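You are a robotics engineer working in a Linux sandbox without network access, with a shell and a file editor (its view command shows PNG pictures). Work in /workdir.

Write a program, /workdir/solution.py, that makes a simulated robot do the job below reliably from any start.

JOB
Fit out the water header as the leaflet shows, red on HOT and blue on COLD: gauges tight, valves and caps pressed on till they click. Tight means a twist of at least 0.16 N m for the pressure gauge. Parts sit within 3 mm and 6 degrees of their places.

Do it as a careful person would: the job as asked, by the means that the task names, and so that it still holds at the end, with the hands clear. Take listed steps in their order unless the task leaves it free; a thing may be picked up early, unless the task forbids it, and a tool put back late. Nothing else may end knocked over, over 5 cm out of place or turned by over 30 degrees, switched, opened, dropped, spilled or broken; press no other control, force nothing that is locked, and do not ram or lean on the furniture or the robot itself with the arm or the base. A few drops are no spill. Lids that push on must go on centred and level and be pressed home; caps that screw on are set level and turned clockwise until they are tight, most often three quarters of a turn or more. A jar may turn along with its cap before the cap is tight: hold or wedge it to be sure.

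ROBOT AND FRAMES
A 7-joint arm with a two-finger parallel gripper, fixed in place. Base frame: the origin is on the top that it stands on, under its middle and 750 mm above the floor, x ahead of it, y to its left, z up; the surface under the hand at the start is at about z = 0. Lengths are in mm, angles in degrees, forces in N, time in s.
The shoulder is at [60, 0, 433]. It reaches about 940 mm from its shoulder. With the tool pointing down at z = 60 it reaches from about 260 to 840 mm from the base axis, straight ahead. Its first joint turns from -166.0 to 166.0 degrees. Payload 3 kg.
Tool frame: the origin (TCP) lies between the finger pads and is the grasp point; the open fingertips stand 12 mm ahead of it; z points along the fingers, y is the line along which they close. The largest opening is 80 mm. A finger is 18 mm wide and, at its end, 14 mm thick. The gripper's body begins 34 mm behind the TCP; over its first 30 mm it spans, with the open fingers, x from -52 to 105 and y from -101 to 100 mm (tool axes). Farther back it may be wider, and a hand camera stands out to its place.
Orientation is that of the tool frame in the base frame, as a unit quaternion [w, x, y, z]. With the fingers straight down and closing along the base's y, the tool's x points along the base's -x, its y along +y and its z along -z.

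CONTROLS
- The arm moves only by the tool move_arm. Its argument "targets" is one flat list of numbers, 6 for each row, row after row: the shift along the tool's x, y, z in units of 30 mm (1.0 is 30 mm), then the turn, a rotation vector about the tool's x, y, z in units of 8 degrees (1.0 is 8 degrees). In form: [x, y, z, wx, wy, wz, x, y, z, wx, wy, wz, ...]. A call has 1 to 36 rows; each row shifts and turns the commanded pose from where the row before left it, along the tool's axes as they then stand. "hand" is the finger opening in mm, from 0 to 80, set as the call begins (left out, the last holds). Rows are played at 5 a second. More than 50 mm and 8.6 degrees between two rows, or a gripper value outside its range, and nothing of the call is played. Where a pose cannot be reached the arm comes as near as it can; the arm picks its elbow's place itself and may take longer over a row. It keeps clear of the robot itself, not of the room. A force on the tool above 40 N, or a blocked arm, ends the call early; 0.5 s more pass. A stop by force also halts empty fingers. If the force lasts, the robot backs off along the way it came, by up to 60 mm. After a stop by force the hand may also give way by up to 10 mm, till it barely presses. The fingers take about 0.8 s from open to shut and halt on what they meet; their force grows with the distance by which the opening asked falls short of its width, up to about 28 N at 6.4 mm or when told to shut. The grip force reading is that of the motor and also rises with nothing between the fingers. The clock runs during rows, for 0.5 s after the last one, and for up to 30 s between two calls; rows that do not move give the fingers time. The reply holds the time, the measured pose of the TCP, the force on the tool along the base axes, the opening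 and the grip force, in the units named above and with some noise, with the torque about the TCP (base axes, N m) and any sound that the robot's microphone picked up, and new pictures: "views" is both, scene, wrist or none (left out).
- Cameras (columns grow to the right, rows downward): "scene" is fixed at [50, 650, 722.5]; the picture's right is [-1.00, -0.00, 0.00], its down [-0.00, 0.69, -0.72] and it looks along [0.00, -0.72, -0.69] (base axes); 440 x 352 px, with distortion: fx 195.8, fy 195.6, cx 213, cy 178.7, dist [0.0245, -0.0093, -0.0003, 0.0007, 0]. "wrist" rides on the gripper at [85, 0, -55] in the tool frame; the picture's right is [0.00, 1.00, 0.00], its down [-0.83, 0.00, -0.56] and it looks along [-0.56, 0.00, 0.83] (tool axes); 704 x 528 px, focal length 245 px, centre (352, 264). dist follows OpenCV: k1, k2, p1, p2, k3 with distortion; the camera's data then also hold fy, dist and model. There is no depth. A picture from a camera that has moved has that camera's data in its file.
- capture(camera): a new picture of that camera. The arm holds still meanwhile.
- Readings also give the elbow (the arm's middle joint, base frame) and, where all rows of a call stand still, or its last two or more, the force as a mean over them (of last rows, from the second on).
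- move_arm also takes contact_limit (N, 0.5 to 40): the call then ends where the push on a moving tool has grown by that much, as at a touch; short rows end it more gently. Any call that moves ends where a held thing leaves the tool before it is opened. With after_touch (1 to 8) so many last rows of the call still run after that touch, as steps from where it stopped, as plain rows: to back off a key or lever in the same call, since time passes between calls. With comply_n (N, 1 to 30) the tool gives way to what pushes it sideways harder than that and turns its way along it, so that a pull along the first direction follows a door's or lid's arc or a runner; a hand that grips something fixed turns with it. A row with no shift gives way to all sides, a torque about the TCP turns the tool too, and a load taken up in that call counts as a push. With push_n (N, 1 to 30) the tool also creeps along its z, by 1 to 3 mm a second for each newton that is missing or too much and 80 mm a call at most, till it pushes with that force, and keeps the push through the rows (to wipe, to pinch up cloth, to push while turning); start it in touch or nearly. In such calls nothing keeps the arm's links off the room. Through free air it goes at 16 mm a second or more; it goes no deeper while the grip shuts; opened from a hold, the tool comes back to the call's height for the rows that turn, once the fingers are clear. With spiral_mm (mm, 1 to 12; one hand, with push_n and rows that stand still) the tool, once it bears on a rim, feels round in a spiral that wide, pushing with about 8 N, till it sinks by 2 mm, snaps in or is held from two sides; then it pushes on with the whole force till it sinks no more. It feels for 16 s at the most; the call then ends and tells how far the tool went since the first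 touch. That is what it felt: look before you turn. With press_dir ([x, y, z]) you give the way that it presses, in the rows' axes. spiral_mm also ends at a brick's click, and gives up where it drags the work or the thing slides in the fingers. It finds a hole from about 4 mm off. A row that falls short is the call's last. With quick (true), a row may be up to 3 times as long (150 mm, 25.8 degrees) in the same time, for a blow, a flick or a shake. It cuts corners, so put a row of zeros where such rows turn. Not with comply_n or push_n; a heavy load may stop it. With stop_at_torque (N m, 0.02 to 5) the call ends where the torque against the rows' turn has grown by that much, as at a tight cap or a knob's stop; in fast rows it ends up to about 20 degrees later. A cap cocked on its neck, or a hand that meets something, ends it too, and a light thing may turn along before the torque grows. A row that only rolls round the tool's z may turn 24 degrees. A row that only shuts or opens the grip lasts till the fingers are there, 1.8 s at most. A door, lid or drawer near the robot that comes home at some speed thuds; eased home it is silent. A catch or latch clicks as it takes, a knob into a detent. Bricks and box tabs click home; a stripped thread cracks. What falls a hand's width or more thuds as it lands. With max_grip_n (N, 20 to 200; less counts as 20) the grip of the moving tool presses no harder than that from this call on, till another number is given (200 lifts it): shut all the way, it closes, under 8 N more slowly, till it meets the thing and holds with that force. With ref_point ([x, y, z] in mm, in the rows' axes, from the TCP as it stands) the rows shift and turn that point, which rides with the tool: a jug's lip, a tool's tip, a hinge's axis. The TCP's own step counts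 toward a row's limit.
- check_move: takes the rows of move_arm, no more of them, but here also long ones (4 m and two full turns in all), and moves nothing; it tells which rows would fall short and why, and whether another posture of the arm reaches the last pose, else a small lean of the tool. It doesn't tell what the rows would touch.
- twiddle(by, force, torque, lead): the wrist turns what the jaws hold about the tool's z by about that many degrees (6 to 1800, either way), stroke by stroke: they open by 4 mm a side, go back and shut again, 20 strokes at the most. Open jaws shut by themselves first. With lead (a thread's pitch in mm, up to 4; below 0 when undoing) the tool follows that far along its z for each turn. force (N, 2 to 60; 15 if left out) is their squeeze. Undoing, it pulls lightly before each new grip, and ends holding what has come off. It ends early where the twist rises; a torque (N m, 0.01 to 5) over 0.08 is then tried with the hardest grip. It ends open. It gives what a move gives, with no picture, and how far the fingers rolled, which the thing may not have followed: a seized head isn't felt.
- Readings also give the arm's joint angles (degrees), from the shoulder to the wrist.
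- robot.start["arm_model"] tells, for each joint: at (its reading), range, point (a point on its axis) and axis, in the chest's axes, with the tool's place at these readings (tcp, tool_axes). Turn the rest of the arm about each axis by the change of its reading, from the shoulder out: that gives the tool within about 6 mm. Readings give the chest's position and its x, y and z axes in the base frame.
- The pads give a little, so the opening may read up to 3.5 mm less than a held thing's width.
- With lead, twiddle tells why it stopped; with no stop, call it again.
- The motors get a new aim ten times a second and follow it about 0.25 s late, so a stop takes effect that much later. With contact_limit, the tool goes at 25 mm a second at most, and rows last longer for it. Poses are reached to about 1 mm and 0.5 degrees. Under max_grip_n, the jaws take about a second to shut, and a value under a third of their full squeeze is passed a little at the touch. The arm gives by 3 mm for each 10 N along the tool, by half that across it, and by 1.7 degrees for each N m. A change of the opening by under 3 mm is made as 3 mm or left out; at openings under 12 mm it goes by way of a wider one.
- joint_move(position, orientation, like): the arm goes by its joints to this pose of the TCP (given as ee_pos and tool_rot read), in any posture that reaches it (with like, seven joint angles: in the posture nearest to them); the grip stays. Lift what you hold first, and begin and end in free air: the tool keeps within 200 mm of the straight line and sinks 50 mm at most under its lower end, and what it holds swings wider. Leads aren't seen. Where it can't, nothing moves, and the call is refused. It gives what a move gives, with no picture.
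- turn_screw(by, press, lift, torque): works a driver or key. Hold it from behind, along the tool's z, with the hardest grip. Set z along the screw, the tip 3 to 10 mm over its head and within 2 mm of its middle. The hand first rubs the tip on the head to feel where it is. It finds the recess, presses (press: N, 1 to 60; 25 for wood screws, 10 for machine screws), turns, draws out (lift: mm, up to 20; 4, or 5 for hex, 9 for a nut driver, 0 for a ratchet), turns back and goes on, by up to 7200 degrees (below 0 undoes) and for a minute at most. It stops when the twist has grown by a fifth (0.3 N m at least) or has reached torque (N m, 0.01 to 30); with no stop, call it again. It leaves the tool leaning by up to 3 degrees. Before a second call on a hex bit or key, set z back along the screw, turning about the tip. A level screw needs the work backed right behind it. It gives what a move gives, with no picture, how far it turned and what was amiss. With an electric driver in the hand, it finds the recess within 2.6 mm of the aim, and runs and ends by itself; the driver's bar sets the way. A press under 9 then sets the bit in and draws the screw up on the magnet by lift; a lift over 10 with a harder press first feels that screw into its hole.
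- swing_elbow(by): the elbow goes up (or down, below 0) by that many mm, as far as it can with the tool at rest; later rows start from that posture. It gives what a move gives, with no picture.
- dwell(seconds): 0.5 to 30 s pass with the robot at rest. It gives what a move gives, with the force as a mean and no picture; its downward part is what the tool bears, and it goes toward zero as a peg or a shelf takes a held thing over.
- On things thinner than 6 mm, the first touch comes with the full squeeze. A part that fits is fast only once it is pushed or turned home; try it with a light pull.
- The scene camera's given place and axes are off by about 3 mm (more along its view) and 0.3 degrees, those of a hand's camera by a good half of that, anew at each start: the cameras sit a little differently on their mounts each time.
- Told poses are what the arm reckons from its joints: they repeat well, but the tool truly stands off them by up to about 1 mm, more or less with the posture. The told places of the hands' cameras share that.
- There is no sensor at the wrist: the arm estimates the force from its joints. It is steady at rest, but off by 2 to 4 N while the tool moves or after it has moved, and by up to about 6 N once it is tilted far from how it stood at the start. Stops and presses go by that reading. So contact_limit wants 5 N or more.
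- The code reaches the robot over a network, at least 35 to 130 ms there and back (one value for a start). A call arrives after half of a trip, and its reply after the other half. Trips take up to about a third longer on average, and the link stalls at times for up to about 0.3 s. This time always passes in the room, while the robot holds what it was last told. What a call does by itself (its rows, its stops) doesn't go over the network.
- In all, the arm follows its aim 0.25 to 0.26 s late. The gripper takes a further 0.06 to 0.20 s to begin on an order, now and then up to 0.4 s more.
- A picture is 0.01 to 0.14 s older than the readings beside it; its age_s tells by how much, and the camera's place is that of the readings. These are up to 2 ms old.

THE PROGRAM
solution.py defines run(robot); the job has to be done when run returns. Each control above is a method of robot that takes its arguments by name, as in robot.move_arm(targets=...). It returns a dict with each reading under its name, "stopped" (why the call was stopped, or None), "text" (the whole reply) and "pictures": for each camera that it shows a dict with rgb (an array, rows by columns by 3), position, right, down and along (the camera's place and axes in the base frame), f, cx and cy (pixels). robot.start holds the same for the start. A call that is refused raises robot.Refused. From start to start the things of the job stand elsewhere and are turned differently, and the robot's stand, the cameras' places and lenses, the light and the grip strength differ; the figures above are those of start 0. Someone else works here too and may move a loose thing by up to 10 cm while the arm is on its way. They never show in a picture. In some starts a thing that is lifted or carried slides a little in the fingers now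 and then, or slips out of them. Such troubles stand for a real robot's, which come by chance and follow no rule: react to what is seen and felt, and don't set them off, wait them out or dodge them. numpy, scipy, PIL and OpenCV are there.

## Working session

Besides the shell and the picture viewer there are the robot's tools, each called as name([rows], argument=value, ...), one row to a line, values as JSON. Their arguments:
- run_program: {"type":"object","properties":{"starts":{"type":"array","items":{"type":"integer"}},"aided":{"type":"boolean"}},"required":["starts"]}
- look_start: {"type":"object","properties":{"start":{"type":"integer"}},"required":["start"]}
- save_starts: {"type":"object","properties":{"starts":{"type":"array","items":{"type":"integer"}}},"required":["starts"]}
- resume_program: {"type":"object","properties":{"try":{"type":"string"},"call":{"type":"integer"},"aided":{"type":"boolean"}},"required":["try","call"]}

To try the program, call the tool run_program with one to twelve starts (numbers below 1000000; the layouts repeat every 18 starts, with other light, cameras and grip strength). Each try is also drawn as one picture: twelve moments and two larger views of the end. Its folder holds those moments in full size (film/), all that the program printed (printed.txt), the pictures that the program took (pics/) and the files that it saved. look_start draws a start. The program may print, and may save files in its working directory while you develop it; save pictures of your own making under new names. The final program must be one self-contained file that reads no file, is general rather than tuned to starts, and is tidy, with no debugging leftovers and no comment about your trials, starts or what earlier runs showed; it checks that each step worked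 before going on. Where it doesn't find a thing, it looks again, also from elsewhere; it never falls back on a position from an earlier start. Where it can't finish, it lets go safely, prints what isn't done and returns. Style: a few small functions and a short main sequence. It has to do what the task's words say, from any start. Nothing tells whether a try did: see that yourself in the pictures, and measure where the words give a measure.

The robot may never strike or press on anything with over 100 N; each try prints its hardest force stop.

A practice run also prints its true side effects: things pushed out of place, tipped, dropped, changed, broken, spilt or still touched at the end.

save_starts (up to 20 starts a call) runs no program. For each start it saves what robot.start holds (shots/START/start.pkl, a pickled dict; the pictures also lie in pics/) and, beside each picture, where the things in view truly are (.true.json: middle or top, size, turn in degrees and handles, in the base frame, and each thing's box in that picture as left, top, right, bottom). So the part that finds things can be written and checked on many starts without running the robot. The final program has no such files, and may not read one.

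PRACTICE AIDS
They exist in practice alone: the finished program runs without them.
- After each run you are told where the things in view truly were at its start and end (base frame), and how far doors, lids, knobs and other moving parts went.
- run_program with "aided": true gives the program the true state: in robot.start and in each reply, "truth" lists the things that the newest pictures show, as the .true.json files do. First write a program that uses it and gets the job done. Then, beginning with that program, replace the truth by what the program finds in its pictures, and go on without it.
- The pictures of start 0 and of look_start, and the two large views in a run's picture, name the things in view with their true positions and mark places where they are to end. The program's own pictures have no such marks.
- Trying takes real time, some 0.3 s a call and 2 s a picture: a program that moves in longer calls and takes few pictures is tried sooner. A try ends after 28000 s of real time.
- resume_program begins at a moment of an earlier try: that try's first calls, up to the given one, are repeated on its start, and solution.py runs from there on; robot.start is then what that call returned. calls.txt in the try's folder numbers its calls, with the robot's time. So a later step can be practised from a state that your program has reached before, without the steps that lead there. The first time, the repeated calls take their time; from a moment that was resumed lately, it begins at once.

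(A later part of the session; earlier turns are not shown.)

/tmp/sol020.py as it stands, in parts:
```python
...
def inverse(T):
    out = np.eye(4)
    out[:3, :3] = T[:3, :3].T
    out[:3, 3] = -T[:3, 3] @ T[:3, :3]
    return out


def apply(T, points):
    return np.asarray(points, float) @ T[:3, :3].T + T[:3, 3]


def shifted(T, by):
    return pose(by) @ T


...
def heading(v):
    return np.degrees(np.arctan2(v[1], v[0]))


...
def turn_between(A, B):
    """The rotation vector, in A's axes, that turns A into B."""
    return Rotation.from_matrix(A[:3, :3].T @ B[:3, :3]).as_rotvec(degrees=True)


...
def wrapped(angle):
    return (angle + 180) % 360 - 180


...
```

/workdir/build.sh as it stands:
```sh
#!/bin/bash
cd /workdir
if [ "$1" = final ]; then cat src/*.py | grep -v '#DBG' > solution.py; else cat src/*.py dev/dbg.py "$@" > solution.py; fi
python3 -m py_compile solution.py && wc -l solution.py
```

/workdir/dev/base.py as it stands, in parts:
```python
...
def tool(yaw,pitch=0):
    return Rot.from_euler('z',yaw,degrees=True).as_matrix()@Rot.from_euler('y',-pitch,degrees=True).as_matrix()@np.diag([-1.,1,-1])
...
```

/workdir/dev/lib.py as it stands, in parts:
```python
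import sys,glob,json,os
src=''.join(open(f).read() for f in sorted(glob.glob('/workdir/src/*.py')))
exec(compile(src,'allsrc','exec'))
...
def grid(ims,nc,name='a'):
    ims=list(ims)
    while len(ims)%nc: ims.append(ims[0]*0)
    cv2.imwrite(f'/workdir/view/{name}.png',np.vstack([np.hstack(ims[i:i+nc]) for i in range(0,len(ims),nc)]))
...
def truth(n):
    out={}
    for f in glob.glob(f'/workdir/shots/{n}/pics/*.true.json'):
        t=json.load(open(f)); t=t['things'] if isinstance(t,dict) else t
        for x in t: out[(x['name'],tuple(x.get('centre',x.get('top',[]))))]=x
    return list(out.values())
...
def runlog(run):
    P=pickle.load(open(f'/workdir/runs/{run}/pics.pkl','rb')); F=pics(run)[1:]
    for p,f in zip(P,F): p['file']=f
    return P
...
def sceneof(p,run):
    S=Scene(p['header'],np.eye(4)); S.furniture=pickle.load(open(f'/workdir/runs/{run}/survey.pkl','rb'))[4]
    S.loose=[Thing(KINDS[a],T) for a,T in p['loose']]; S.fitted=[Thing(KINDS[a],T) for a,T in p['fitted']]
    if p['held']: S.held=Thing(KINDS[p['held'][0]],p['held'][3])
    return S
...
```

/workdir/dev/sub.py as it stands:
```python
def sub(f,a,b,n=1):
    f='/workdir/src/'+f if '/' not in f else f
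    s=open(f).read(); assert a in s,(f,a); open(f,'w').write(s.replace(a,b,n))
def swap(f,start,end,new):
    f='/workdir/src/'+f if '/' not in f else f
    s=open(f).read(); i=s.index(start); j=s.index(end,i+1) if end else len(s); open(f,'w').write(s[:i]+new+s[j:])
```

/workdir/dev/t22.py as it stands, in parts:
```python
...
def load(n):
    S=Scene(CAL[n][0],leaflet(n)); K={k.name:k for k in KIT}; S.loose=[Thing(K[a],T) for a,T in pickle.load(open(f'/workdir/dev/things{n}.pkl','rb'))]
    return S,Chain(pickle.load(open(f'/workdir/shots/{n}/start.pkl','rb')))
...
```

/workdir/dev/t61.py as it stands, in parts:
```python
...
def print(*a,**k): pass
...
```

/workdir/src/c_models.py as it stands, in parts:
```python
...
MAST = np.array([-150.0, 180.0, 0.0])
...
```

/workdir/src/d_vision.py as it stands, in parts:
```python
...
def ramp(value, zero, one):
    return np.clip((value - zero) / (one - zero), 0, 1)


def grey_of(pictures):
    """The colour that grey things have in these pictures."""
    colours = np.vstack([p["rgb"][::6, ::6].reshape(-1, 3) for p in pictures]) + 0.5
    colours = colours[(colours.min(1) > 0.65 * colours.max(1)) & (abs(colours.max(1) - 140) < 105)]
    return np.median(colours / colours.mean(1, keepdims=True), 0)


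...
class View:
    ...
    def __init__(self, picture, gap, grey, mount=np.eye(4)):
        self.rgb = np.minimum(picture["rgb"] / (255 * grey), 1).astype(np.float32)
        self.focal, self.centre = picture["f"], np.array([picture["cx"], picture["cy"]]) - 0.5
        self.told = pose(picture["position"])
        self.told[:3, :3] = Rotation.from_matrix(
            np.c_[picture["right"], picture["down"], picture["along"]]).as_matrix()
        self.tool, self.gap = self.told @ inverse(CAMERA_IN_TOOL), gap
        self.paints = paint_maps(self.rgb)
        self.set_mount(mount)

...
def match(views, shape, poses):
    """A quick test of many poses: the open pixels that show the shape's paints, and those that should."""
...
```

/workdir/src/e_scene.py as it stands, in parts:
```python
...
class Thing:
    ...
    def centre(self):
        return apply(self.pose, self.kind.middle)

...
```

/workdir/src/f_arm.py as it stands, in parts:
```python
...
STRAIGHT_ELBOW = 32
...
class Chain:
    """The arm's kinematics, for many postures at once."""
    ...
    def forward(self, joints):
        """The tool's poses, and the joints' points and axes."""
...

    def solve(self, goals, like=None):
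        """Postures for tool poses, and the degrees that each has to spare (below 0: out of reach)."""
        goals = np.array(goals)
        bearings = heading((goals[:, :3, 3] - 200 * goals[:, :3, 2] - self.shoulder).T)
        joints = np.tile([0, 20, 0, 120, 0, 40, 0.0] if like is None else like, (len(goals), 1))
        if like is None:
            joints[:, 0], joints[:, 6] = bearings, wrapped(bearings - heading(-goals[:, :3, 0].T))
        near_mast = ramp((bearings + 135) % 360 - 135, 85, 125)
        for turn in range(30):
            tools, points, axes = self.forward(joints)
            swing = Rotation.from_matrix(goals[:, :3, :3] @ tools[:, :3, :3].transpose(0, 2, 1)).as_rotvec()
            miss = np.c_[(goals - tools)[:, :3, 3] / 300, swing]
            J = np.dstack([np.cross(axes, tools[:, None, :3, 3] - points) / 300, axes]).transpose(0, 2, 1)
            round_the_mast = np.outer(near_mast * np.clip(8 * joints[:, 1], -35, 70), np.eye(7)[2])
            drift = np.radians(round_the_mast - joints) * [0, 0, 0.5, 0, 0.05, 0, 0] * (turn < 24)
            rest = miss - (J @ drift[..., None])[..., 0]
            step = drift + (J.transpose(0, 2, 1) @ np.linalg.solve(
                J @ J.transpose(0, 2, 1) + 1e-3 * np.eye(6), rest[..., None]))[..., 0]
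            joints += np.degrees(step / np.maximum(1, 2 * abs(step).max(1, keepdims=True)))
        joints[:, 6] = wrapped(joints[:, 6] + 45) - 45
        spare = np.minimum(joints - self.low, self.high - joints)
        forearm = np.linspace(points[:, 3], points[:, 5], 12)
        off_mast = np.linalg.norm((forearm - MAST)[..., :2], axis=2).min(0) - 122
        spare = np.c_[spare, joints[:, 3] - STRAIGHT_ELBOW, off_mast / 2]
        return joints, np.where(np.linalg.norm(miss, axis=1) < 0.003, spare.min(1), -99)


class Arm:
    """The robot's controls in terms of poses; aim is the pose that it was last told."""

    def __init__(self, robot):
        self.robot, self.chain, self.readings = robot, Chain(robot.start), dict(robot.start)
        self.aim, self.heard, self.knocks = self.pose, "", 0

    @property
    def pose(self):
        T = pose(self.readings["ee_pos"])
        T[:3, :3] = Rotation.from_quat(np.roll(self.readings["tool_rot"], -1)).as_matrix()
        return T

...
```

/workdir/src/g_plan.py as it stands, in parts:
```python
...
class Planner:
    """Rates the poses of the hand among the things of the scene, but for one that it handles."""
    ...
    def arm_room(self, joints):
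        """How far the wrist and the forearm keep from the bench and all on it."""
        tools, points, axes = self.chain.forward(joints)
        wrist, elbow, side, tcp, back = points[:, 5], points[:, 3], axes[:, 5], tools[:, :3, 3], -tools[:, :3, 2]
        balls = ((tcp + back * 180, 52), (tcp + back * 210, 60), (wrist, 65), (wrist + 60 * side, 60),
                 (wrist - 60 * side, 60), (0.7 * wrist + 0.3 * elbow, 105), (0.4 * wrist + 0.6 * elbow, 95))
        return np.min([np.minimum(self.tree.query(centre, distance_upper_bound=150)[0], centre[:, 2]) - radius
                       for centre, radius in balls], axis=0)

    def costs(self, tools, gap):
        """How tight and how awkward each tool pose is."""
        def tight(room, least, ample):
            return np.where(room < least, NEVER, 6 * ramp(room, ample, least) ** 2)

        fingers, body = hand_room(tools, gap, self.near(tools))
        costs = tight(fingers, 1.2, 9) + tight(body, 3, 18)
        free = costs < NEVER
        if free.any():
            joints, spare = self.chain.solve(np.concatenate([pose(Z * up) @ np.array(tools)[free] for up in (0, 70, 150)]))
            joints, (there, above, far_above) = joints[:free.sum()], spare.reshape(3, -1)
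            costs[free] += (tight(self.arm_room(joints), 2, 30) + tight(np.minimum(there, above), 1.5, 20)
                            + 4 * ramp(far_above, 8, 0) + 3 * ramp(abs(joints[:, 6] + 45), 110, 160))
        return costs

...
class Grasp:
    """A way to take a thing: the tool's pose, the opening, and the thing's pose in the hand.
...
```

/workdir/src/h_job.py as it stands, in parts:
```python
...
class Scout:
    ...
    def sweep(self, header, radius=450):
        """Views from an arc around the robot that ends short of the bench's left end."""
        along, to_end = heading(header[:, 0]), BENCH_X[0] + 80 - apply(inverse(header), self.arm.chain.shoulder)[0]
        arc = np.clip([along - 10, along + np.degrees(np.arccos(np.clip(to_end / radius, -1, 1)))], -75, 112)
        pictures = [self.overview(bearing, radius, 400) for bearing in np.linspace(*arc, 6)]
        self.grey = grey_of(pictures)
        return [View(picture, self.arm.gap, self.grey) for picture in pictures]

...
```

```bash
cd /workdir; grep -l "arm was blocked" runs/*/log.txt; grep -h "arm was blocked" runs/03*/log.txt | cut -c1-220; cat > dev/t66.py <<'E'
exec(open('/workdir/dev/lib.py').read())
run='033_start10'; P=runlog(run); p=P[95]; S=sceneof(p,run); st=pickle.load(open('/workdir/shots/10/start.pkl','rb')); ch=Chain(st)
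th=min(S.loose,key=lambda t:np.linalg.norm(apply(inverse(S.header),t.centre)-[17,-155,13]))
pl=Planner(ch,S,th); H=inverse(S.header)
q=np.array([[2,37,23,154,92,-2,-41.]]); T,pts,ax=ch.forward(q)
print(pl.arm_room(q)); print(apply(H,pts[0]), apply(H,T[0,:3,3]), ax[0,5]@H[:3,:3].T)
g=Grasp(th,16.5,331,-15); qq,sp=ch.solve([g.tool,shifted(g.tool,Z*20),shifted(g.tool,Z*65),shifted(g.tool,Z*210)]); print(qq,sp,pl.arm_room(qq)); print(apply(H,ch.forward(qq)[1][0]))
print(st['arm_model'])
E
OMP_NUM_THREADS=1 python3 dev/t66.py; ls runs/033_start10/film
```

```text
runs/033_start10/log.txt
 #698 move_arm {'contact_limit': 8} t 1201.1 p [  17.7 -154.8   39.8] F [0.9, 1.0, -0.7] gap 43.5 j [  2  37  23 154  92  -2 -41] stopped in row 11: the arm was blocked (forearm on something outside); the commanded pose 
[18.41]
[[  99.99 -380.43  433.  ]
 [  99.99 -380.43  433.  ]
 [  93.31 -190.33  685.35]
 [  58.99 -130.83  639.68]
 [ -35.43 -141.92  258.62]
 [ -35.43 -141.92  258.62]
 [  32.08 -136.62  137.79]] [  18.98 -157.97   40.98] [-0.35  0.92 -0.16]
[[ -3.57  40.71   9.58 163.04 -10.36 -10.94  43.34]
 [ -5.6   35.78  11.44 165.48 -10.74  -8.28  43.89]
 [ -7.21  23.54  26.91 168.24  38.95   0.96   8.65]
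 [ 16.69 -23.87  -1.07 177.13  16.25  38.63  30.95]] [10.96  8.52  5.76 -3.13] [ 19.43  26.5   40.21 351.94]
[[  99.99 -380.43  433.  ]
 [  99.99 -380.43  433.  ]
 [ 112.77 -174.69  672.52]
 [ 102.91 -112.27  619.5 ]
 [  66.16 -191.35  236.56]
 [  66.16 -191.35  236.56]
 [  29.83 -132.26  116.67]]
{'at': [-39.4, 2.53, -0.06, 133.44, 0.01, 44.04, -39.44], 'range': [[-164.0, 164.0], [-99.0, 99.0], [-164.0, 164.0], [6.0, 174.0], [-164.0, 164.0], [-33.0, 179.0], [-209.0, 119.0]], 'point': [[60.0, 0.0, 0.0], [60.0, 0.0, 0.0], [70.8, -8.9, 315.7], [134.4, -61.3, 312.1], [386.2, -268.6, 93.3], [386.2, -268.6, 93.3], [454.1, -324.5, -13.7]], 'axis': [[0.0, 0.0, 1.0], [0.6348, 0.7727, 0.0], [0.0342, -0.0281, 0.999], [0.6356, 0.772, 0.0], [0.5365, -0.4418, -0.719], [0.6357, 0.7719, 0.0001], [-0.0002, 0.0003, -1.0]], 'slides': [False, False, False, False, False, False, False], 'tcp': [454.1, -324.5, -113.7], 'tool_axes': [[-1.0, 0.0006, 0.0002], [0.0006, 1.0, 0.0003], [-0.0002, 0.0003, -1.0]]}
00_0s.png
01_24s.png
02_62s.png
03_101s.png
04_217s.png
05_268s.png
06_404s.png
07_499s.png
08_616s.png
09_846s.png
10_1043s.png
11_1272s.png
```

```bash
cd /workdir; cat > dev/t67.py <<'E'
exec(open('/workdir/dev/lib.py').read())
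import re
def calls(run):
    out=[];pic=0
    for l in open(f'/workdir/runs/{run}/log.txt'):
        m=re.match(r' #(\d+) picture (\d+)',l)
        if m: pic=int(m[2])
        m=re.match(r' #(\d+) (\w+) .* j \[([^\]]*)\](.*)',l)
        if m: out.append((int(m[1]),m[2],np.array(m[3].split(),float),pic,m[4]))
    return out
def room2(pl,joints):
    tools, points, axes = pl.chain.forward(joints)
    wrist, elbow, side, tcp, back = points[:, 5], points[:, 3], axes[:, 5], tools[:, :3, 3], -tools[:, :3, 2]
    balls = ((tcp + back * 180, 52), (tcp + back * 210, 60), (wrist, 65), (wrist + 85 * side, 68),
             (wrist - 60 * side, 60), (0.7 * wrist + 0.3 * elbow, 105), (0.4 * wrist + 0.6 * elbow, 95))
    return np.array([np.minimum(pl.tree.query(centre, distance_upper_bound=150)[0], centre[:, 2]) - radius for centre, radius in balls]).T
def glide(ch,q,goal,n=12):
    q=q[None].copy(); T0=ch.forward(q)[0][0]; sh,sw=goal[:3,3]-T0[:3,3],turn_between(T0,goal)
    for t in list(np.arange(1,n+1)/n)+[1,1]:
        g=shifted(T0@pose(turn=sw*t),sh*t)[None]
        tools, points, axes = ch.forward(q)
        swing = Rotation.from_matrix(g[:, :3, :3] @ tools[:, :3, :3].transpose(0, 2, 1)).as_rotvec()
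        miss = np.c_[(g - tools)[:, :3, 3] / 300, swing]
        J = np.dstack([np.cross(axes, tools[:, None, :3, 3] - points) / 300, axes]).transpose(0, 2, 1)
        q+=np.degrees((J.transpose(0, 2, 1) @ np.linalg.solve(J @ J.transpose(0, 2, 1) + 1e-4 * np.eye(6), miss[..., None]))[..., 0])
    return q[0]
if __name__=='__main__':
  for run in sys.argv[1:]:
    n=int(run.split('start')[1]); ch=Chain(pickle.load(open(f'/workdir/shots/{n%18}/start.pkl','rb'))); P=runlog(run); C=calls(run)
    errs=[]; print(run)
    for pic,grp in itertools.groupby(C,key=lambda c:c[3]):
        grp=list(grp)
        if pic<12 or pic>len(P): continue
        pl=Planner(ch,sceneof(P[pic-1],run)); r=room2(pl,np.array([c[2] for c in grp]))
        if r.min()<8:
            i=r.min(1).argmin(); print('   near',grp[i][0],grp[i][2].astype(int),r[i].round().astype(int))
    for a,b in zip(C,C[1:]):
        if b[1]=='move_arm' and abs(a[2]-b[2]).max()>6:
            q=glide(ch,a[2],ch.forward(b[2][None])[0][0]); e=abs(q-b[2]).max(); errs.append(e)
            if e>15: print('   dev',b[0],a[2].astype(int),b[2].astype(int),q.round().astype(int))
    print('  errs',np.percentile(errs,[50,90,99]))
E
OMP_NUM_THREADS=1 python3 dev/t67.py 033_start10 033_start1 033_start11 033_start13 033_start14 033_start9 032_start0 032_start3 032_start4 032_start6 030_start8 030_start2 2>&1 | cut -c1-170
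```

```text
033_start10
   near 342 [-47  62  -2  72 -14  73 -24] [ 54  39  68   8 254 258 331]
   near 348 [-46  63  -2  70 -13  73 -23] [ 41  27  56  -3 253 257 327]
   near 698 [  2  37  23 154  92  -2 -41] [ 33  38  58  -3  82 268 392]
   dev 746 [  4 -29   0 162   1  47   2] [ 62 -63 -62 170 -58  68  53] [  8 -38   5 175   4  43   9]
  errs [0.37 1.05 1.73]
033_start1
  errs [0.47 1.07 2.93]
033_start11
   near 714 [  5  40   4 150  34  34  -6] [ 55  39  67   1 174 243 370]
  errs [0.36 1.03 1.4 ]
033_start13
  errs [0.41 1.37 3.22]
033_start14
  errs [0.39 1.26 2.95]
033_start9
  errs [0.39 0.97 5.43]
032_start0
   near 695 [ -7  41   6 147  26  -9 -86] [ 38  43  40 -10 167 239 366]
   near 719 [ 44  41   0 154   0 -15  91] [ 21  26  32  58   7 238 365]
  errs [0.25 0.89 2.28]
032_start3
   near 727 [ 56  18  63 140 -48  43 -50] [357 378 384   4 400  11  33]
   near 740 [ 25  20  97 146 -55  66 -45] [ 94  85  49 -36 445  -4  51]
   near 766 [  2  36 118 142 -48  72 -45] [497 518 526   2 542 522 568]
   dev 766 [ 69  44  34 135 -85  38 -16] [  2  36 118 142 -48  72 -45] [ 63 -26  51 146   7  53 -87]
  errs [ 0.43  1.33 15.3 ]
032_start4
   near 741 [ -8  44   0 132  -2   5 -55] [ 27  32  65   4 166 234 357]
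   near 764 [  1  41   4 148  29  36  -3] [ 57  43  70   3 168 238 366]
  errs [0.26 1.   3.81]
032_start6
  errs [0.26 0.97 1.88]
030_start8
   dev 804 [ 12 -27   1 168   0  39  12] [ 65 -68 -64 170 -62  73  56] [ 11 -39   1 175  -1  43  13]
  errs [0.33 0.88 4.73]
030_start2
  errs [0.38 1.06 4.73]
```

```bash
cd /workdir; cat > dev/t68.py <<'E'
__name__='x'; exec(open('/workdir/dev/t67.py').read())
for run in sys.argv[1:]:
    n=int(run.split('start')[1]); ch=Chain(pickle.load(open(f'/workdir/shots/{n%18}/start.pkl','rb'))); P=runlog(run); C=calls(run)
    for pic,grp in itertools.groupby(C,key=lambda c:c[3]):
        grp=list(grp)
        if pic<12 or pic>len(P): continue
        pl=Planner(ch,sceneof(P[pic-1],run)); q=np.array([c[2] for c in grp]); r=room2(pl,q)[:,3]
        if r.min()<12:
            i=r.argmin(); T,pts,ax=ch.forward(q[i:i+1]); w,s=pts[0,5],ax[0,5]; p=pl.tree.data[pl.tree.query(w+85*s)[1]]; d=p-w
            f=ax[0,4]; print(run,grp[i][0],round(r[i]),'axial',round(d@s),'radial',round(np.linalg.norm(np.cross(d,s))),'along forearm',round(d@f),apply(inverse(pl.scene.header),p).round())
E
OMP_NUM_THREADS=1 python3 dev/t68.py 033_start10 033_start1 033_start11 033_start13 033_start14 033_start9 032_start0 032_start3 032_start4 032_start6 030_start8 030_start2 027_start12 027_start15 027_start16 026_start5 2>&1 | cut -c1-170
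```

```text
033_start10 342 8 axial 132 radial 59 along forearm 51 [522. 176. 260.]
033_start10 348 -3 axial 122 radial 54 along forearm 49 [522. 176. 260.]
033_start10 698 -3 axial 112 radial 59 along forearm 58 [-74. -48. 183.]
033_start11 714 1 axial 118 radial 60 along forearm 42 [ -2. -47. 174.]
032_start0 695 -10 axial 101 radial 56 along forearm 55 [  5. -44. 174.]
032_start3 727 4 axial 151 radial 28 along forearm -25 [-357. -234.  435.]
032_start3 740 -36 axial 116 radial 8 along forearm -7 [-343. -234.  465.]
032_start3 766 2 axial 153 radial 15 along forearm -12 [-331. -241.  575.]
032_start4 741 4 axial 125 radial 60 along forearm 53 [ -1. -48. 174.]
032_start4 764 3 axial 120 radial 62 along forearm 40 [-77. -47. 174.]
027_start16 305 10 axial 149 radial 44 along forearm 35 [346. 176. 219.]
027_start16 415 7 axial 156 radial 23 along forearm 20 [221. 176. 260.]
```

```bash
cd /workdir; cp -r src /tmp/src_034; cat dev/t19.py; cat > /tmp/e.py <<'E'
exec(open('/workdir/dev/sub.py').read())
swap('f_arm.py','    def solve(self','class Arm:','''    def closer(self, joints, goals, drift):
        """Postures nearer to the goals, by the least change beyond a drift that is wished for."""
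        tools, points, axes = self.forward(joints)
        swing = Rotation.from_matrix(goals[:, :3, :3] @ tools[:, :3, :3].transpose(0, 2, 1)).as_rotvec()
        J = np.dstack([np.cross(axes, tools[:, None, :3, 3] - points) / 300, axes]).transpose(0, 2, 1)
        miss = np.c_[(goals - tools)[:, :3, 3] / 300, swing][..., None] - J @ drift[..., None]
        step = drift + (J.transpose(0, 2, 1) @ np.linalg.solve(J @ J.transpose(0, 2, 1) + 1e-3 * np.eye(6), miss))[..., 0]
        return joints + np.degrees(step / np.maximum(1, 2 * abs(step).max(1, keepdims=True)))

    def solve(self, goals, like=None):
        """Postures for tool poses, and the degrees that each has to spare (below 0: out of reach)."""
        goals = np.array(goals)
        bearings = heading((goals[:, :3, 3] - 200 * goals[:, :3, 2] - self.shoulder).T)
        joints = np.tile([0, 20, 0, 120, 0, 40, 0.0] if like is None else like, (len(goals), 1))
        if like is None:
            joints[:, 0], joints[:, 6] = bearings, wrapped(bearings - heading(-goals[:, :3, 0].T))
        near_mast = ramp((bearings + 135) % 360 - 135, 85, 125)
        for turn in range(30):
            round_the_mast = np.outer(near_mast * np.clip(8 * joints[:, 1], -35, 70), np.eye(7)[2])
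            joints = self.closer(joints, goals, np.radians(round_the_mast - joints) * [0, 0, 0.5, 0, 0.05, 0, 0] * (turn < 24))
        joints[:, 6] = wrapped(joints[:, 6] + 45) - 45
        tools, points, _ = self.forward(joints)
        forearm = np.linspace(points[:, 3], points[:, 5], 12)
        off_mast = np.linalg.norm((forearm - MAST)[..., :2], axis=2).min(0) - 122
        spare = np.c_[joints - self.low, self.high - joints, joints[:, 3] - STRAIGHT_ELBOW, off_mast / 2].min(1)
        reached = (abs(goals - tools) < (0.003, 0.003, 0.003, 1)).all((1, 2))
        return joints, np.where(reached, spare, -99)

    def descend(self, joints, goals, height):
        """The postures in which the arm arrives at the goals when it comes straight down from a height above them."""
        for up in np.linspace(height, 0, 12):
            joints = self.closer(joints, pose(Z * up) @ goals, 0 * joints)
        return joints


''')
sub('g_plan.py','''        balls = ((tcp + back * 180, 52), (tcp + back * 210, 60), (wrist, 65), (wrist + 60 * side, 60),
                 (wrist - 60 * side, 60), (0.7''','''        balls = ((tcp + back * 180, 52), (tcp + back * 210, 60), (wrist - 15 * side, 65), (wrist + 35 * side, 65),
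                 (wrist + 85 * side, 68), (0.7''')
swap('g_plan.py','            joints, spare = self.chain.solve(np.concatenate','        return costs','''            goals = np.array(tools)[free]
            joints, spare = self.chain.solve(np.concatenate([pose(Z * up) @ goals for up in (0, 70, 150)]))
            (joints, _, high), (there, above, far_above) = joints.reshape(3, -1, 7), spare.reshape(3, -1)
            room = np.minimum(self.arm_room(joints), self.arm_room(self.chain.descend(high, goals, 150)))
            costs[free] += (tight(room, 2, 30) + tight(np.minimum(there, above), 1.5, 20)
                            + 4 * ramp(far_above, 8, 0) + 3 * ramp(abs(joints[:, 6] + 45), 110, 160))
''')
E
python3 /tmp/e.py; cat >> dev/t66.py <<'E'
hi=ch.solve([shifted(g.tool,Z*150)])[0]; d=ch.descend(hi,g.tool[None],150); print(hi,d,pl.arm_room(d),pl.costs([g.tool],44))
E
OMP_NUM_THREADS=1 python3 dev/t66.py | tail -1
```

```text
exec(open('/workdir/dev/lib.py').read())
import time
for n in eval(sys.argv[1]):
    f=f'/workdir/dev/things{n}.pkl'
    S=Scene(CAL[n][0],leaflet(n))
    if not os.path.exists(f):
        S.update(cviews(n,slice(1,10))); pickle.dump([(t.kind.name,t.pose) for t in S.loose],open(f,'wb'))
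    K={k.name:k for k in KIT}; S.loose=[Thing(K[a],T) for a,T in pickle.load(open(f,'rb'))]
    C=Chain(pickle.load(open(f'/workdir/shots/{n}/start.pkl','rb')))
    h=Handler.__new__(Handler); h.scene=S; h.failed=[]; h.parked=[]; h.arm=type('A',(),{'chain':C})
    ST=steps(S.header)
    t0=time.time(); out=[]
    for t in S.loose:
        if t.kind is RACK: continue
        turn=max(i for i,s in enumerate(ST) if s.kind is t.kind)
        o=h.options(t,ST[turn].seat); later=h.options(t,None,[Thing(s.kind,s.seat) for s in ST[:turn]])
        c=o[0][0]-(8 if t.tilt>45 else 0) if o else 99
        cl=later[0][0] if later else 99
        if c>6 or cl>14: out.append(f'{t.kind.name} h{apply(inverse(S.header),t.centre)[:2].round()} r{np.linalg.norm(t.centre[:2]-[60,0]):.0f}'+(f' c{o[0][0]:.0f} p{o[0][1].way[2]} w{o[0][1].width:.0f} {"D" if o[0][2] else ""}' if o else ' NONE')+f' L{cl:.0f}')
    print(n,len(S.loose),[t.centre[2].round() for t in S.loose if 'stub' in t.kind.name and t.centre[2]<44],round(time.time()-t0,1),' | '.join(out))
[[ 20.91  -5.35  -0.73 175.39  30.25  22.72  19.91]] [[  9.12  40.44  16.69 150.45  94.2    1.01 -42.42]] [-28.08] [inf]
```

```bash
cd /workdir; mkdir -p /tmp/old; sed 's#/workdir/src/#/tmp/src_034/#' dev/lib.py > /tmp/old/lib.py; sed 's#/workdir/dev/lib.py#/tmp/old/lib.py#' dev/t19.py > /tmp/old/t19.py; export OMP_NUM_THREADS=1; (python3 /tmp/old/t19.py 'range(18)' > /tmp/old/out.txt &  python3 dev/t19.py 'range(18)' > /tmp/new_out.txt; wait); python3 - <<'E'
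for a,b in zip(open('/tmp/old/out.txt'),open('/tmp/new_out.txt')):
    A=set(a.split('] ',1)[1].split(' ',1)[1].strip().split(' | ')); B=set(b.split('] ',1)[1].split(' ',1)[1].strip().split(' | '))
    print(a.split()[0],a.split('] ',1)[1].split()[0],b.split('] ',1)[1].split()[0],'OLD',sorted(A-B),'NEW',sorted(B-A))
E
```

```text
0 18.1 20.1 OLD ['cap h[-153.   -8.] r340 c6 p0 w26 D L14'] NEW []
1 16.1 18.4 OLD [] NEW []
2 24.9 27.9 OLD [] NEW []
3 11.2 12.8 OLD [] NEW []
4 15.4 18.1 OLD ['cap h[-152. -210.] r216 c8 p-45 w26  L8'] NEW ['cap h[-152. -210.] r216 c8 p-45 w26  L10']
5 19.4 21.2 OLD ['cap h[-212.   74.] r425 c7 p-15 w26 D L11', 'cap h[-424. -243.] r286 c7 p30 w26  L7'] NEW ['cap h[-212.   74.] r425 c7 p-15 w26 D L10', 'cap h[-424. -243.] r286 c8 p-45 w26  L8']
6 16.7 18.8 OLD ['cap h[ -32. -242.] r173 c10 p-45 w26  L10'] NEW ['cap h[ -32. -242.] r173 c10 p-45 w26  L13']
7 13.8 15.4 OLD [] NEW []
8 25.1 29.2 OLD ['cap h[  15. -105.] r287 c9 p15 w26 D L22', 'cap h[  49. -239.] r149 c11 p-45 w26  L18', 'cap h[ -52. -106.] r312 c29 p0 w26  L99'] NEW ['cap h[  15. -105.] r287 c9 p15 w26 D L27', 'cap h[  49. -239.] r149 c11 p-45 w26  L20', 'cap h[ -52. -106.] r312 c32 p0 w26  L99']
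9 13.9 14.9 OLD [] NEW []
10 23.8 25.9 OLD ['cap h[  17. -156.] r240 c7 p-30 w26 D L13', 'cap h[ 103. -152.] r228 c8 p-30 w26 D L15'] NEW ['cap h[  17. -156.] r240 c7 p-30 w26 D L15', 'cap h[ 103. -152.] r228 c8 p-30 w26 D L18']
11 14.3 18.9 OLD ['cap h[ -76. -214.] r201 c11 p-45 w26  L12'] NEW ['cap h[ -76. -214.] r201 c11 p-45 w26  L17']
12 15.6 17.9 OLD [] NEW []
13 10.7 11.8 OLD ['gauge h[409.  74.] r816 c8 p-30 w50  L9'] NEW ['gauge h[409.  74.] r816 c8 p-30 w50  L10']
14 12.0 13.3 OLD [] NEW []
15 15.5 16.1 OLD [] NEW []
16 20.8 20.3 OLD ['blue valve h[281.  80.] r578 c20 p0.0 w25  L20'] NEW ['blue valve h[281.  80.] r578 c23 p0.0 w25  L23']
17 10.9 13.0 OLD ['cap h[-157.   52.] r441 c4 p0 w26 D L21'] NEW []
```

save_starts(starts=[1000,1001,1002,1003,1004,1005,1006,1007,1008,1009,1010,1011,1012,1013,1014,1015,1016,1017])

```text
shots/1000: start.pkl, pics/000_scene.true.json, pics/000_wrist.true.json
shots/1001: start.pkl, pics/000_scene.true.json, pics/000_wrist.true.json
shots/1002: start.pkl, pics/000_scene.true.json, pics/000_wrist.true.json
shots/1003: start.pkl, pics/000_scene.true.json, pics/000_wrist.true.json
shots/1004: start.pkl, pics/000_scene.true.json, pics/000_wrist.true.json
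shots/1005: start.pkl, pics/000_scene.true.json, pics/000_wrist.true.json
shots/1006: start.pkl, pics/000_scene.true.json, pics/000_wrist.true.json
shots/1007: start.pkl, pics/000_scene.true.json, pics/000_wrist.true.json
shots/1008: start.pkl, pics/000_scene.true.json, pics/000_wrist.true.json
shots/1009: start.pkl, pics/000_scene.true.json, pics/000_wrist.true.json
shots/1010: start.pkl, pics/000_scene.true.json, pics/000_wrist.true.json
shots/1011: start.pkl, pics/000_scene.true.json, pics/000_wrist.true.json
shots/1012: start.pkl, pics/000_scene.true.json, pics/000_wrist.true.json
shots/1013: start.pkl, pics/000_scene.true.json, pics/000_wrist.true.json
shots/1014: start.pkl, pics/000_scene.true.json, pics/000_wrist.true.json
shots/1015: start.pkl, pics/000_scene.true.json, pics/000_wrist.true.json
shots/1016: start.pkl, pics/000_scene.true.json, pics/000_wrist.true.json
shots/1017: start.pkl, pics/000_scene.true.json, pics/000_wrist.true.json
```

```bash
cd /workdir; cat > dev/t69.py <<'E'
exec(open('/workdir/dev/lib.py').read())
ims=[]
for n in range(1000,1018):
    s=pickle.load(open(f'/workdir/shots/{n}/start.pkl','rb')); p=s['pictures']['wrist']; o=pickle.load(open(f'/workdir/shots/{n%18}/start.pkl','rb'))
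    T=pose(s['ee_pos']); T[:3,:3]=Rotation.from_quat(np.roll(s['tool_rot'],-1)).as_matrix()
    a={ (x['name'],tuple(np.round(x.get('centre',[0])))) for x in truth(n)}; b={ (x['name'],tuple(np.round(x.get('centre',[0])))) for x in truth(n%18)}
    print(n,n%18,p['rgb'].shape,p['f'],p['cx'],p['cy'],p.get('dist'),apply(inverse(T),p['position']).round(1),(np.array(p['along'])@T[:3,:3]).round(3),np.round(s['ee_pos']),np.round(o['ee_pos']),len(a&b),len(a),p['rgb'].reshape(-1,3).mean(0).round())
    im=cv2.resize(p['rgb'][:,:,::-1],(352,264),interpolation=cv2.INTER_AREA); cv2.putText(im,str(n),(5,25),0,0.8,(0,0,255),2); ims.append(im)
grid(ims,5)
E
python3 dev/t69.py
```

```text
1000 10 (528, 704, 3) 245.1 352.0 264.0 None [ 84.3  -0.3 -55.2] [-0.56  0.    0.83] [485.  15. 281.] [ 454. -325.  319.] 8 16 [145. 141. 132.]
1001 11 (528, 704, 3) 245.1 352.0 264.0 None [ 85.2   0.1 -55.4] [-0.56  0.    0.83] [ 442. -200.  324.] [ 464. -142.  298.] 16 16 [136. 117.  99.]
1002 12 (528, 704, 3) 245.1 352.0 264.0 None [ 84.4  -0.2 -55.3] [-0.56 -0.    0.83] [482.  52. 346.] [ 442. -199.  325.] 16 16 [120. 112. 101.]
1003 13 (528, 704, 3) 245.1 352.0 264.0 None [ 84.8  -0.4 -55. ] [-0.56 -0.    0.83] [ 465. -145.  304.] [ 332. -278.  284.] 15 16 [145. 149. 147.]
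1004 14 (528, 704, 3) 245.1 352.0 264.0 None [ 84.5  -0.7 -55.4] [-0.56  0.    0.83] [360. 266. 289.] [336. 299. 366.] 16 16 [148. 140. 125.]
1005 15 (528, 704, 3) 245.1 352.0 264.0 None [ 84.4   0.  -55.3] [-0.56  0.    0.83] [ 246. -327.  294.] [ 229. -406.  314.] 16 16 [144. 136. 128.]
1006 16 (528, 704, 3) 245.1 352.0 264.0 None [ 85.1  -0.8 -55.3] [-0.56  0.    0.83] [430. 306. 271.] [424. 298. 364.] 15 16 [130. 123. 113.]
1007 17 (528, 704, 3) 245.1 352.0 264.0 None [ 84.4  -0.5 -55.5] [-0.56  0.    0.83] [ 328. -376.  280.] [484. -26. 349.] 16 16 [137. 131. 116.]
1008 0 (528, 704, 3) 245.1 352.0 264.0 None [ 84.6   0.3 -55.1] [-0.56 -0.    0.83] [ 487. -213.  311.] [ 332. -297.  336.] 16 16 [139. 120. 100.]
1009 1 (528, 704, 3) 245.1 352.0 264.0 None [ 85.6   0.1 -55. ] [-0.56  0.    0.83] [247. 311. 374.] [382. 380. 319.] 16 16 [126. 118. 109.]
1010 2 (528, 704, 3) 245.1 352.0 264.0 None [ 84.7  -0.6 -55. ] [-0.56  0.    0.83] [500. 252. 290.] [480. -70. 354.] 16 16 [142. 134. 125.]
1011 3 (528, 704, 3) 245.1 352.0 264.0 None [ 85.    0.7 -55. ] [-0.56  0.    0.83] [467. 309. 316.] [366. 331. 367.] 16 16 [152. 135. 119.]
1012 4 (528, 704, 3) 245.1 352.0 264.0 None [ 85.1  -0.6 -55.3] [-0.56  0.    0.83] [ 341. -311.  346.] [289. 274. 357.] 16 16 [149. 137. 120.]
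1013 5 (528, 704, 3) 245.1 352.0 264.0 None [ 85.3  -0.8 -55.3] [-0.56 -0.    0.83] [359. 275. 292.] [481. -63. 315.] 14 16 [117. 105.  95.]
1014 6 (528, 704, 3) 245.1 352.0 264.0 None [ 84.6  -0.7 -55.1] [-0.56  0.    0.83] [ 454. -170.  336.] [397. 292. 268.] 13 16 [138. 124. 104.]
1015 7 (528, 704, 3) 245.1 352.0 264.0 None [ 85.1  -0.4 -55.2] [-0.56 -0.    0.83] [ 395. -252.  330.] [ 222. -379.  276.] 16 16 [111. 104.  96.]
1016 8 (528, 704, 3) 245.1 352.0 264.0 None [ 84.5  -0.1 -55.3] [-0.56 -0.    0.83] [436. 350. 343.] [539.  34. 322.] 16 16 [146. 134. 118.]
1017 9 (528, 704, 3) 245.1 352.0 264.0 None [ 85.5   0.5 -55. ] [-0.56 -0.    0.83] [ 461. -233.  277.] [ 478. -132.  306.] 16 16 [149. 140. 124.]
```

View /workdir/view/a.png

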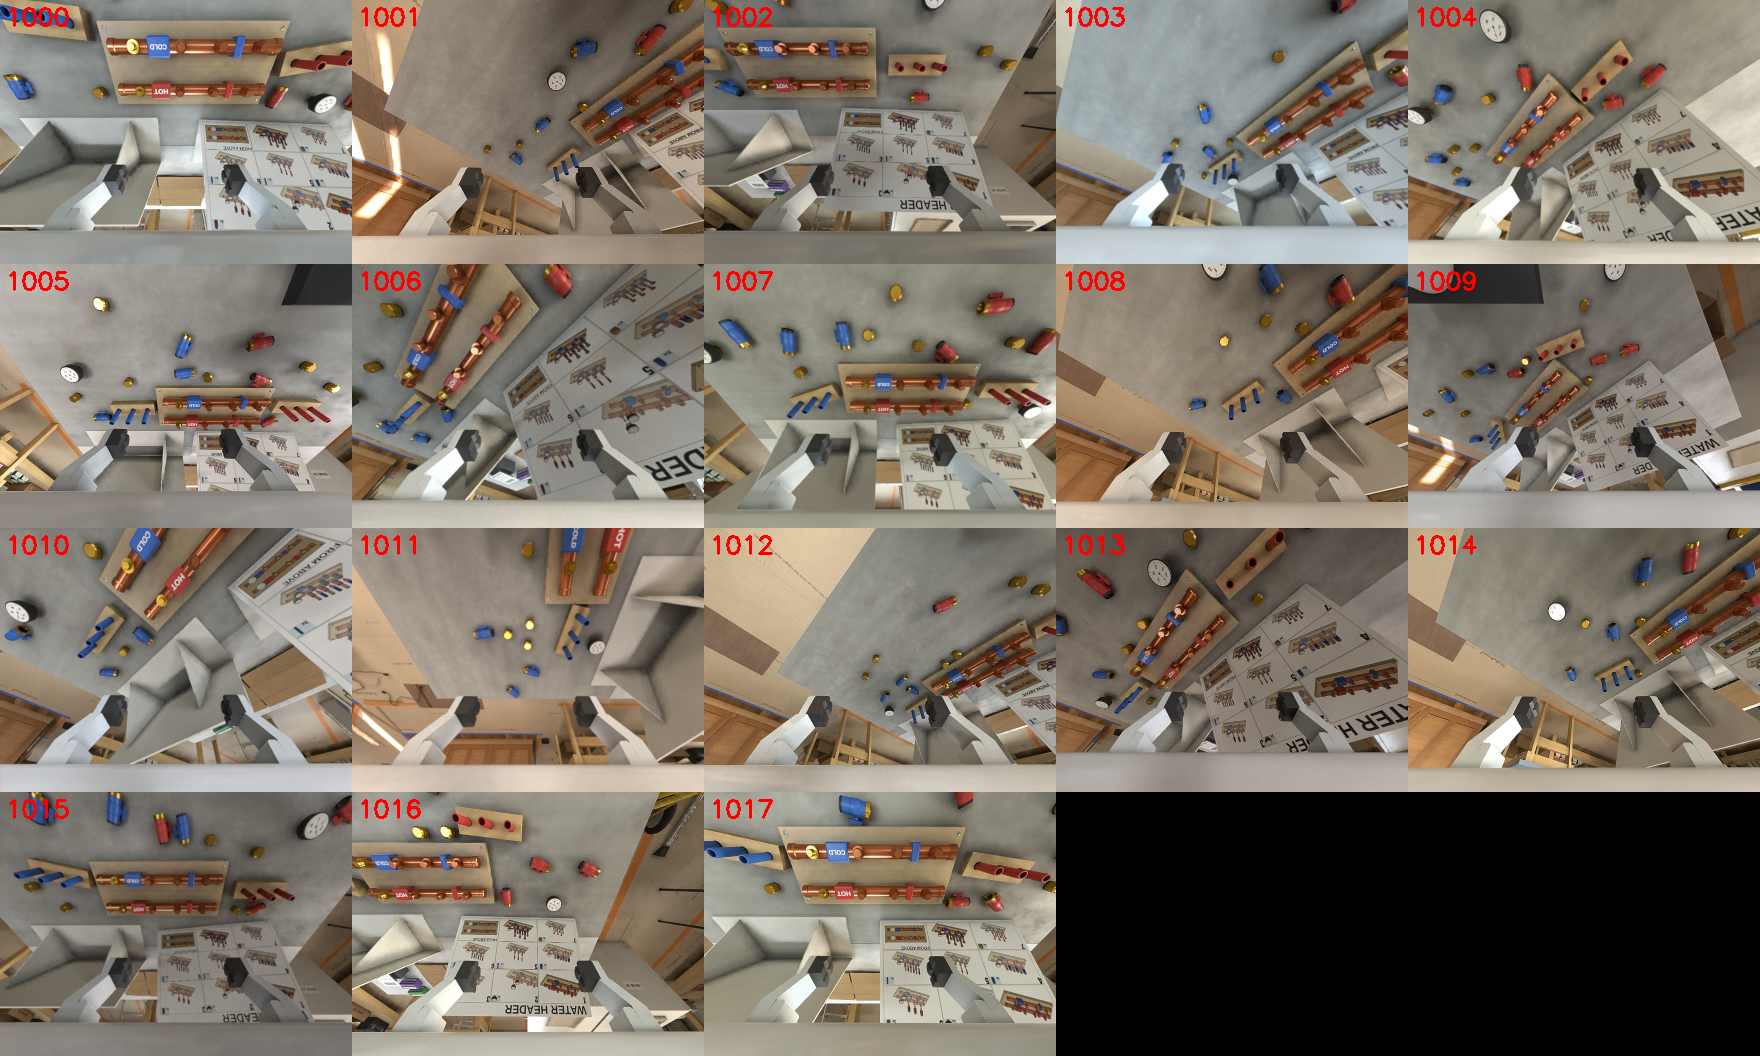

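```bash
cd /workdir; cat > /tmp/e.py <<'E'
exec(open('/workdir/dev/sub.py').read())
sub('h_job.py','np.clip([along - 10, along + np.degrees(np.arccos(np.clip(to_end / radius, -1, 1)))], -75, 112)','np.clip([along - 5, along + np.degrees(np.arccos(np.clip(to_end / radius, -1, 1)))], -150, 112)')
E
python3 /tmp/e.py; ./build.sh; cat > dev/ev.py <<'E'
import sys,re,glob
for d in sorted(glob.glob(f'/workdir/runs/{sys.argv[1]}_*')):
    L=open(d+'/log.txt').read().splitlines(); print('==',d.split('/')[-1],L[-2:][0][:60],L[-1][:60])
    for l in L:
        if l.startswith(('The ','Making','Stopped','NOT','REFUSED','Not done')) or 'blocked' in l or 'passed its limit' in l or 'SLID' in l and len(sys.argv)>2: print('    ',l[:200])
E
```

```text
1734 solution.py
```

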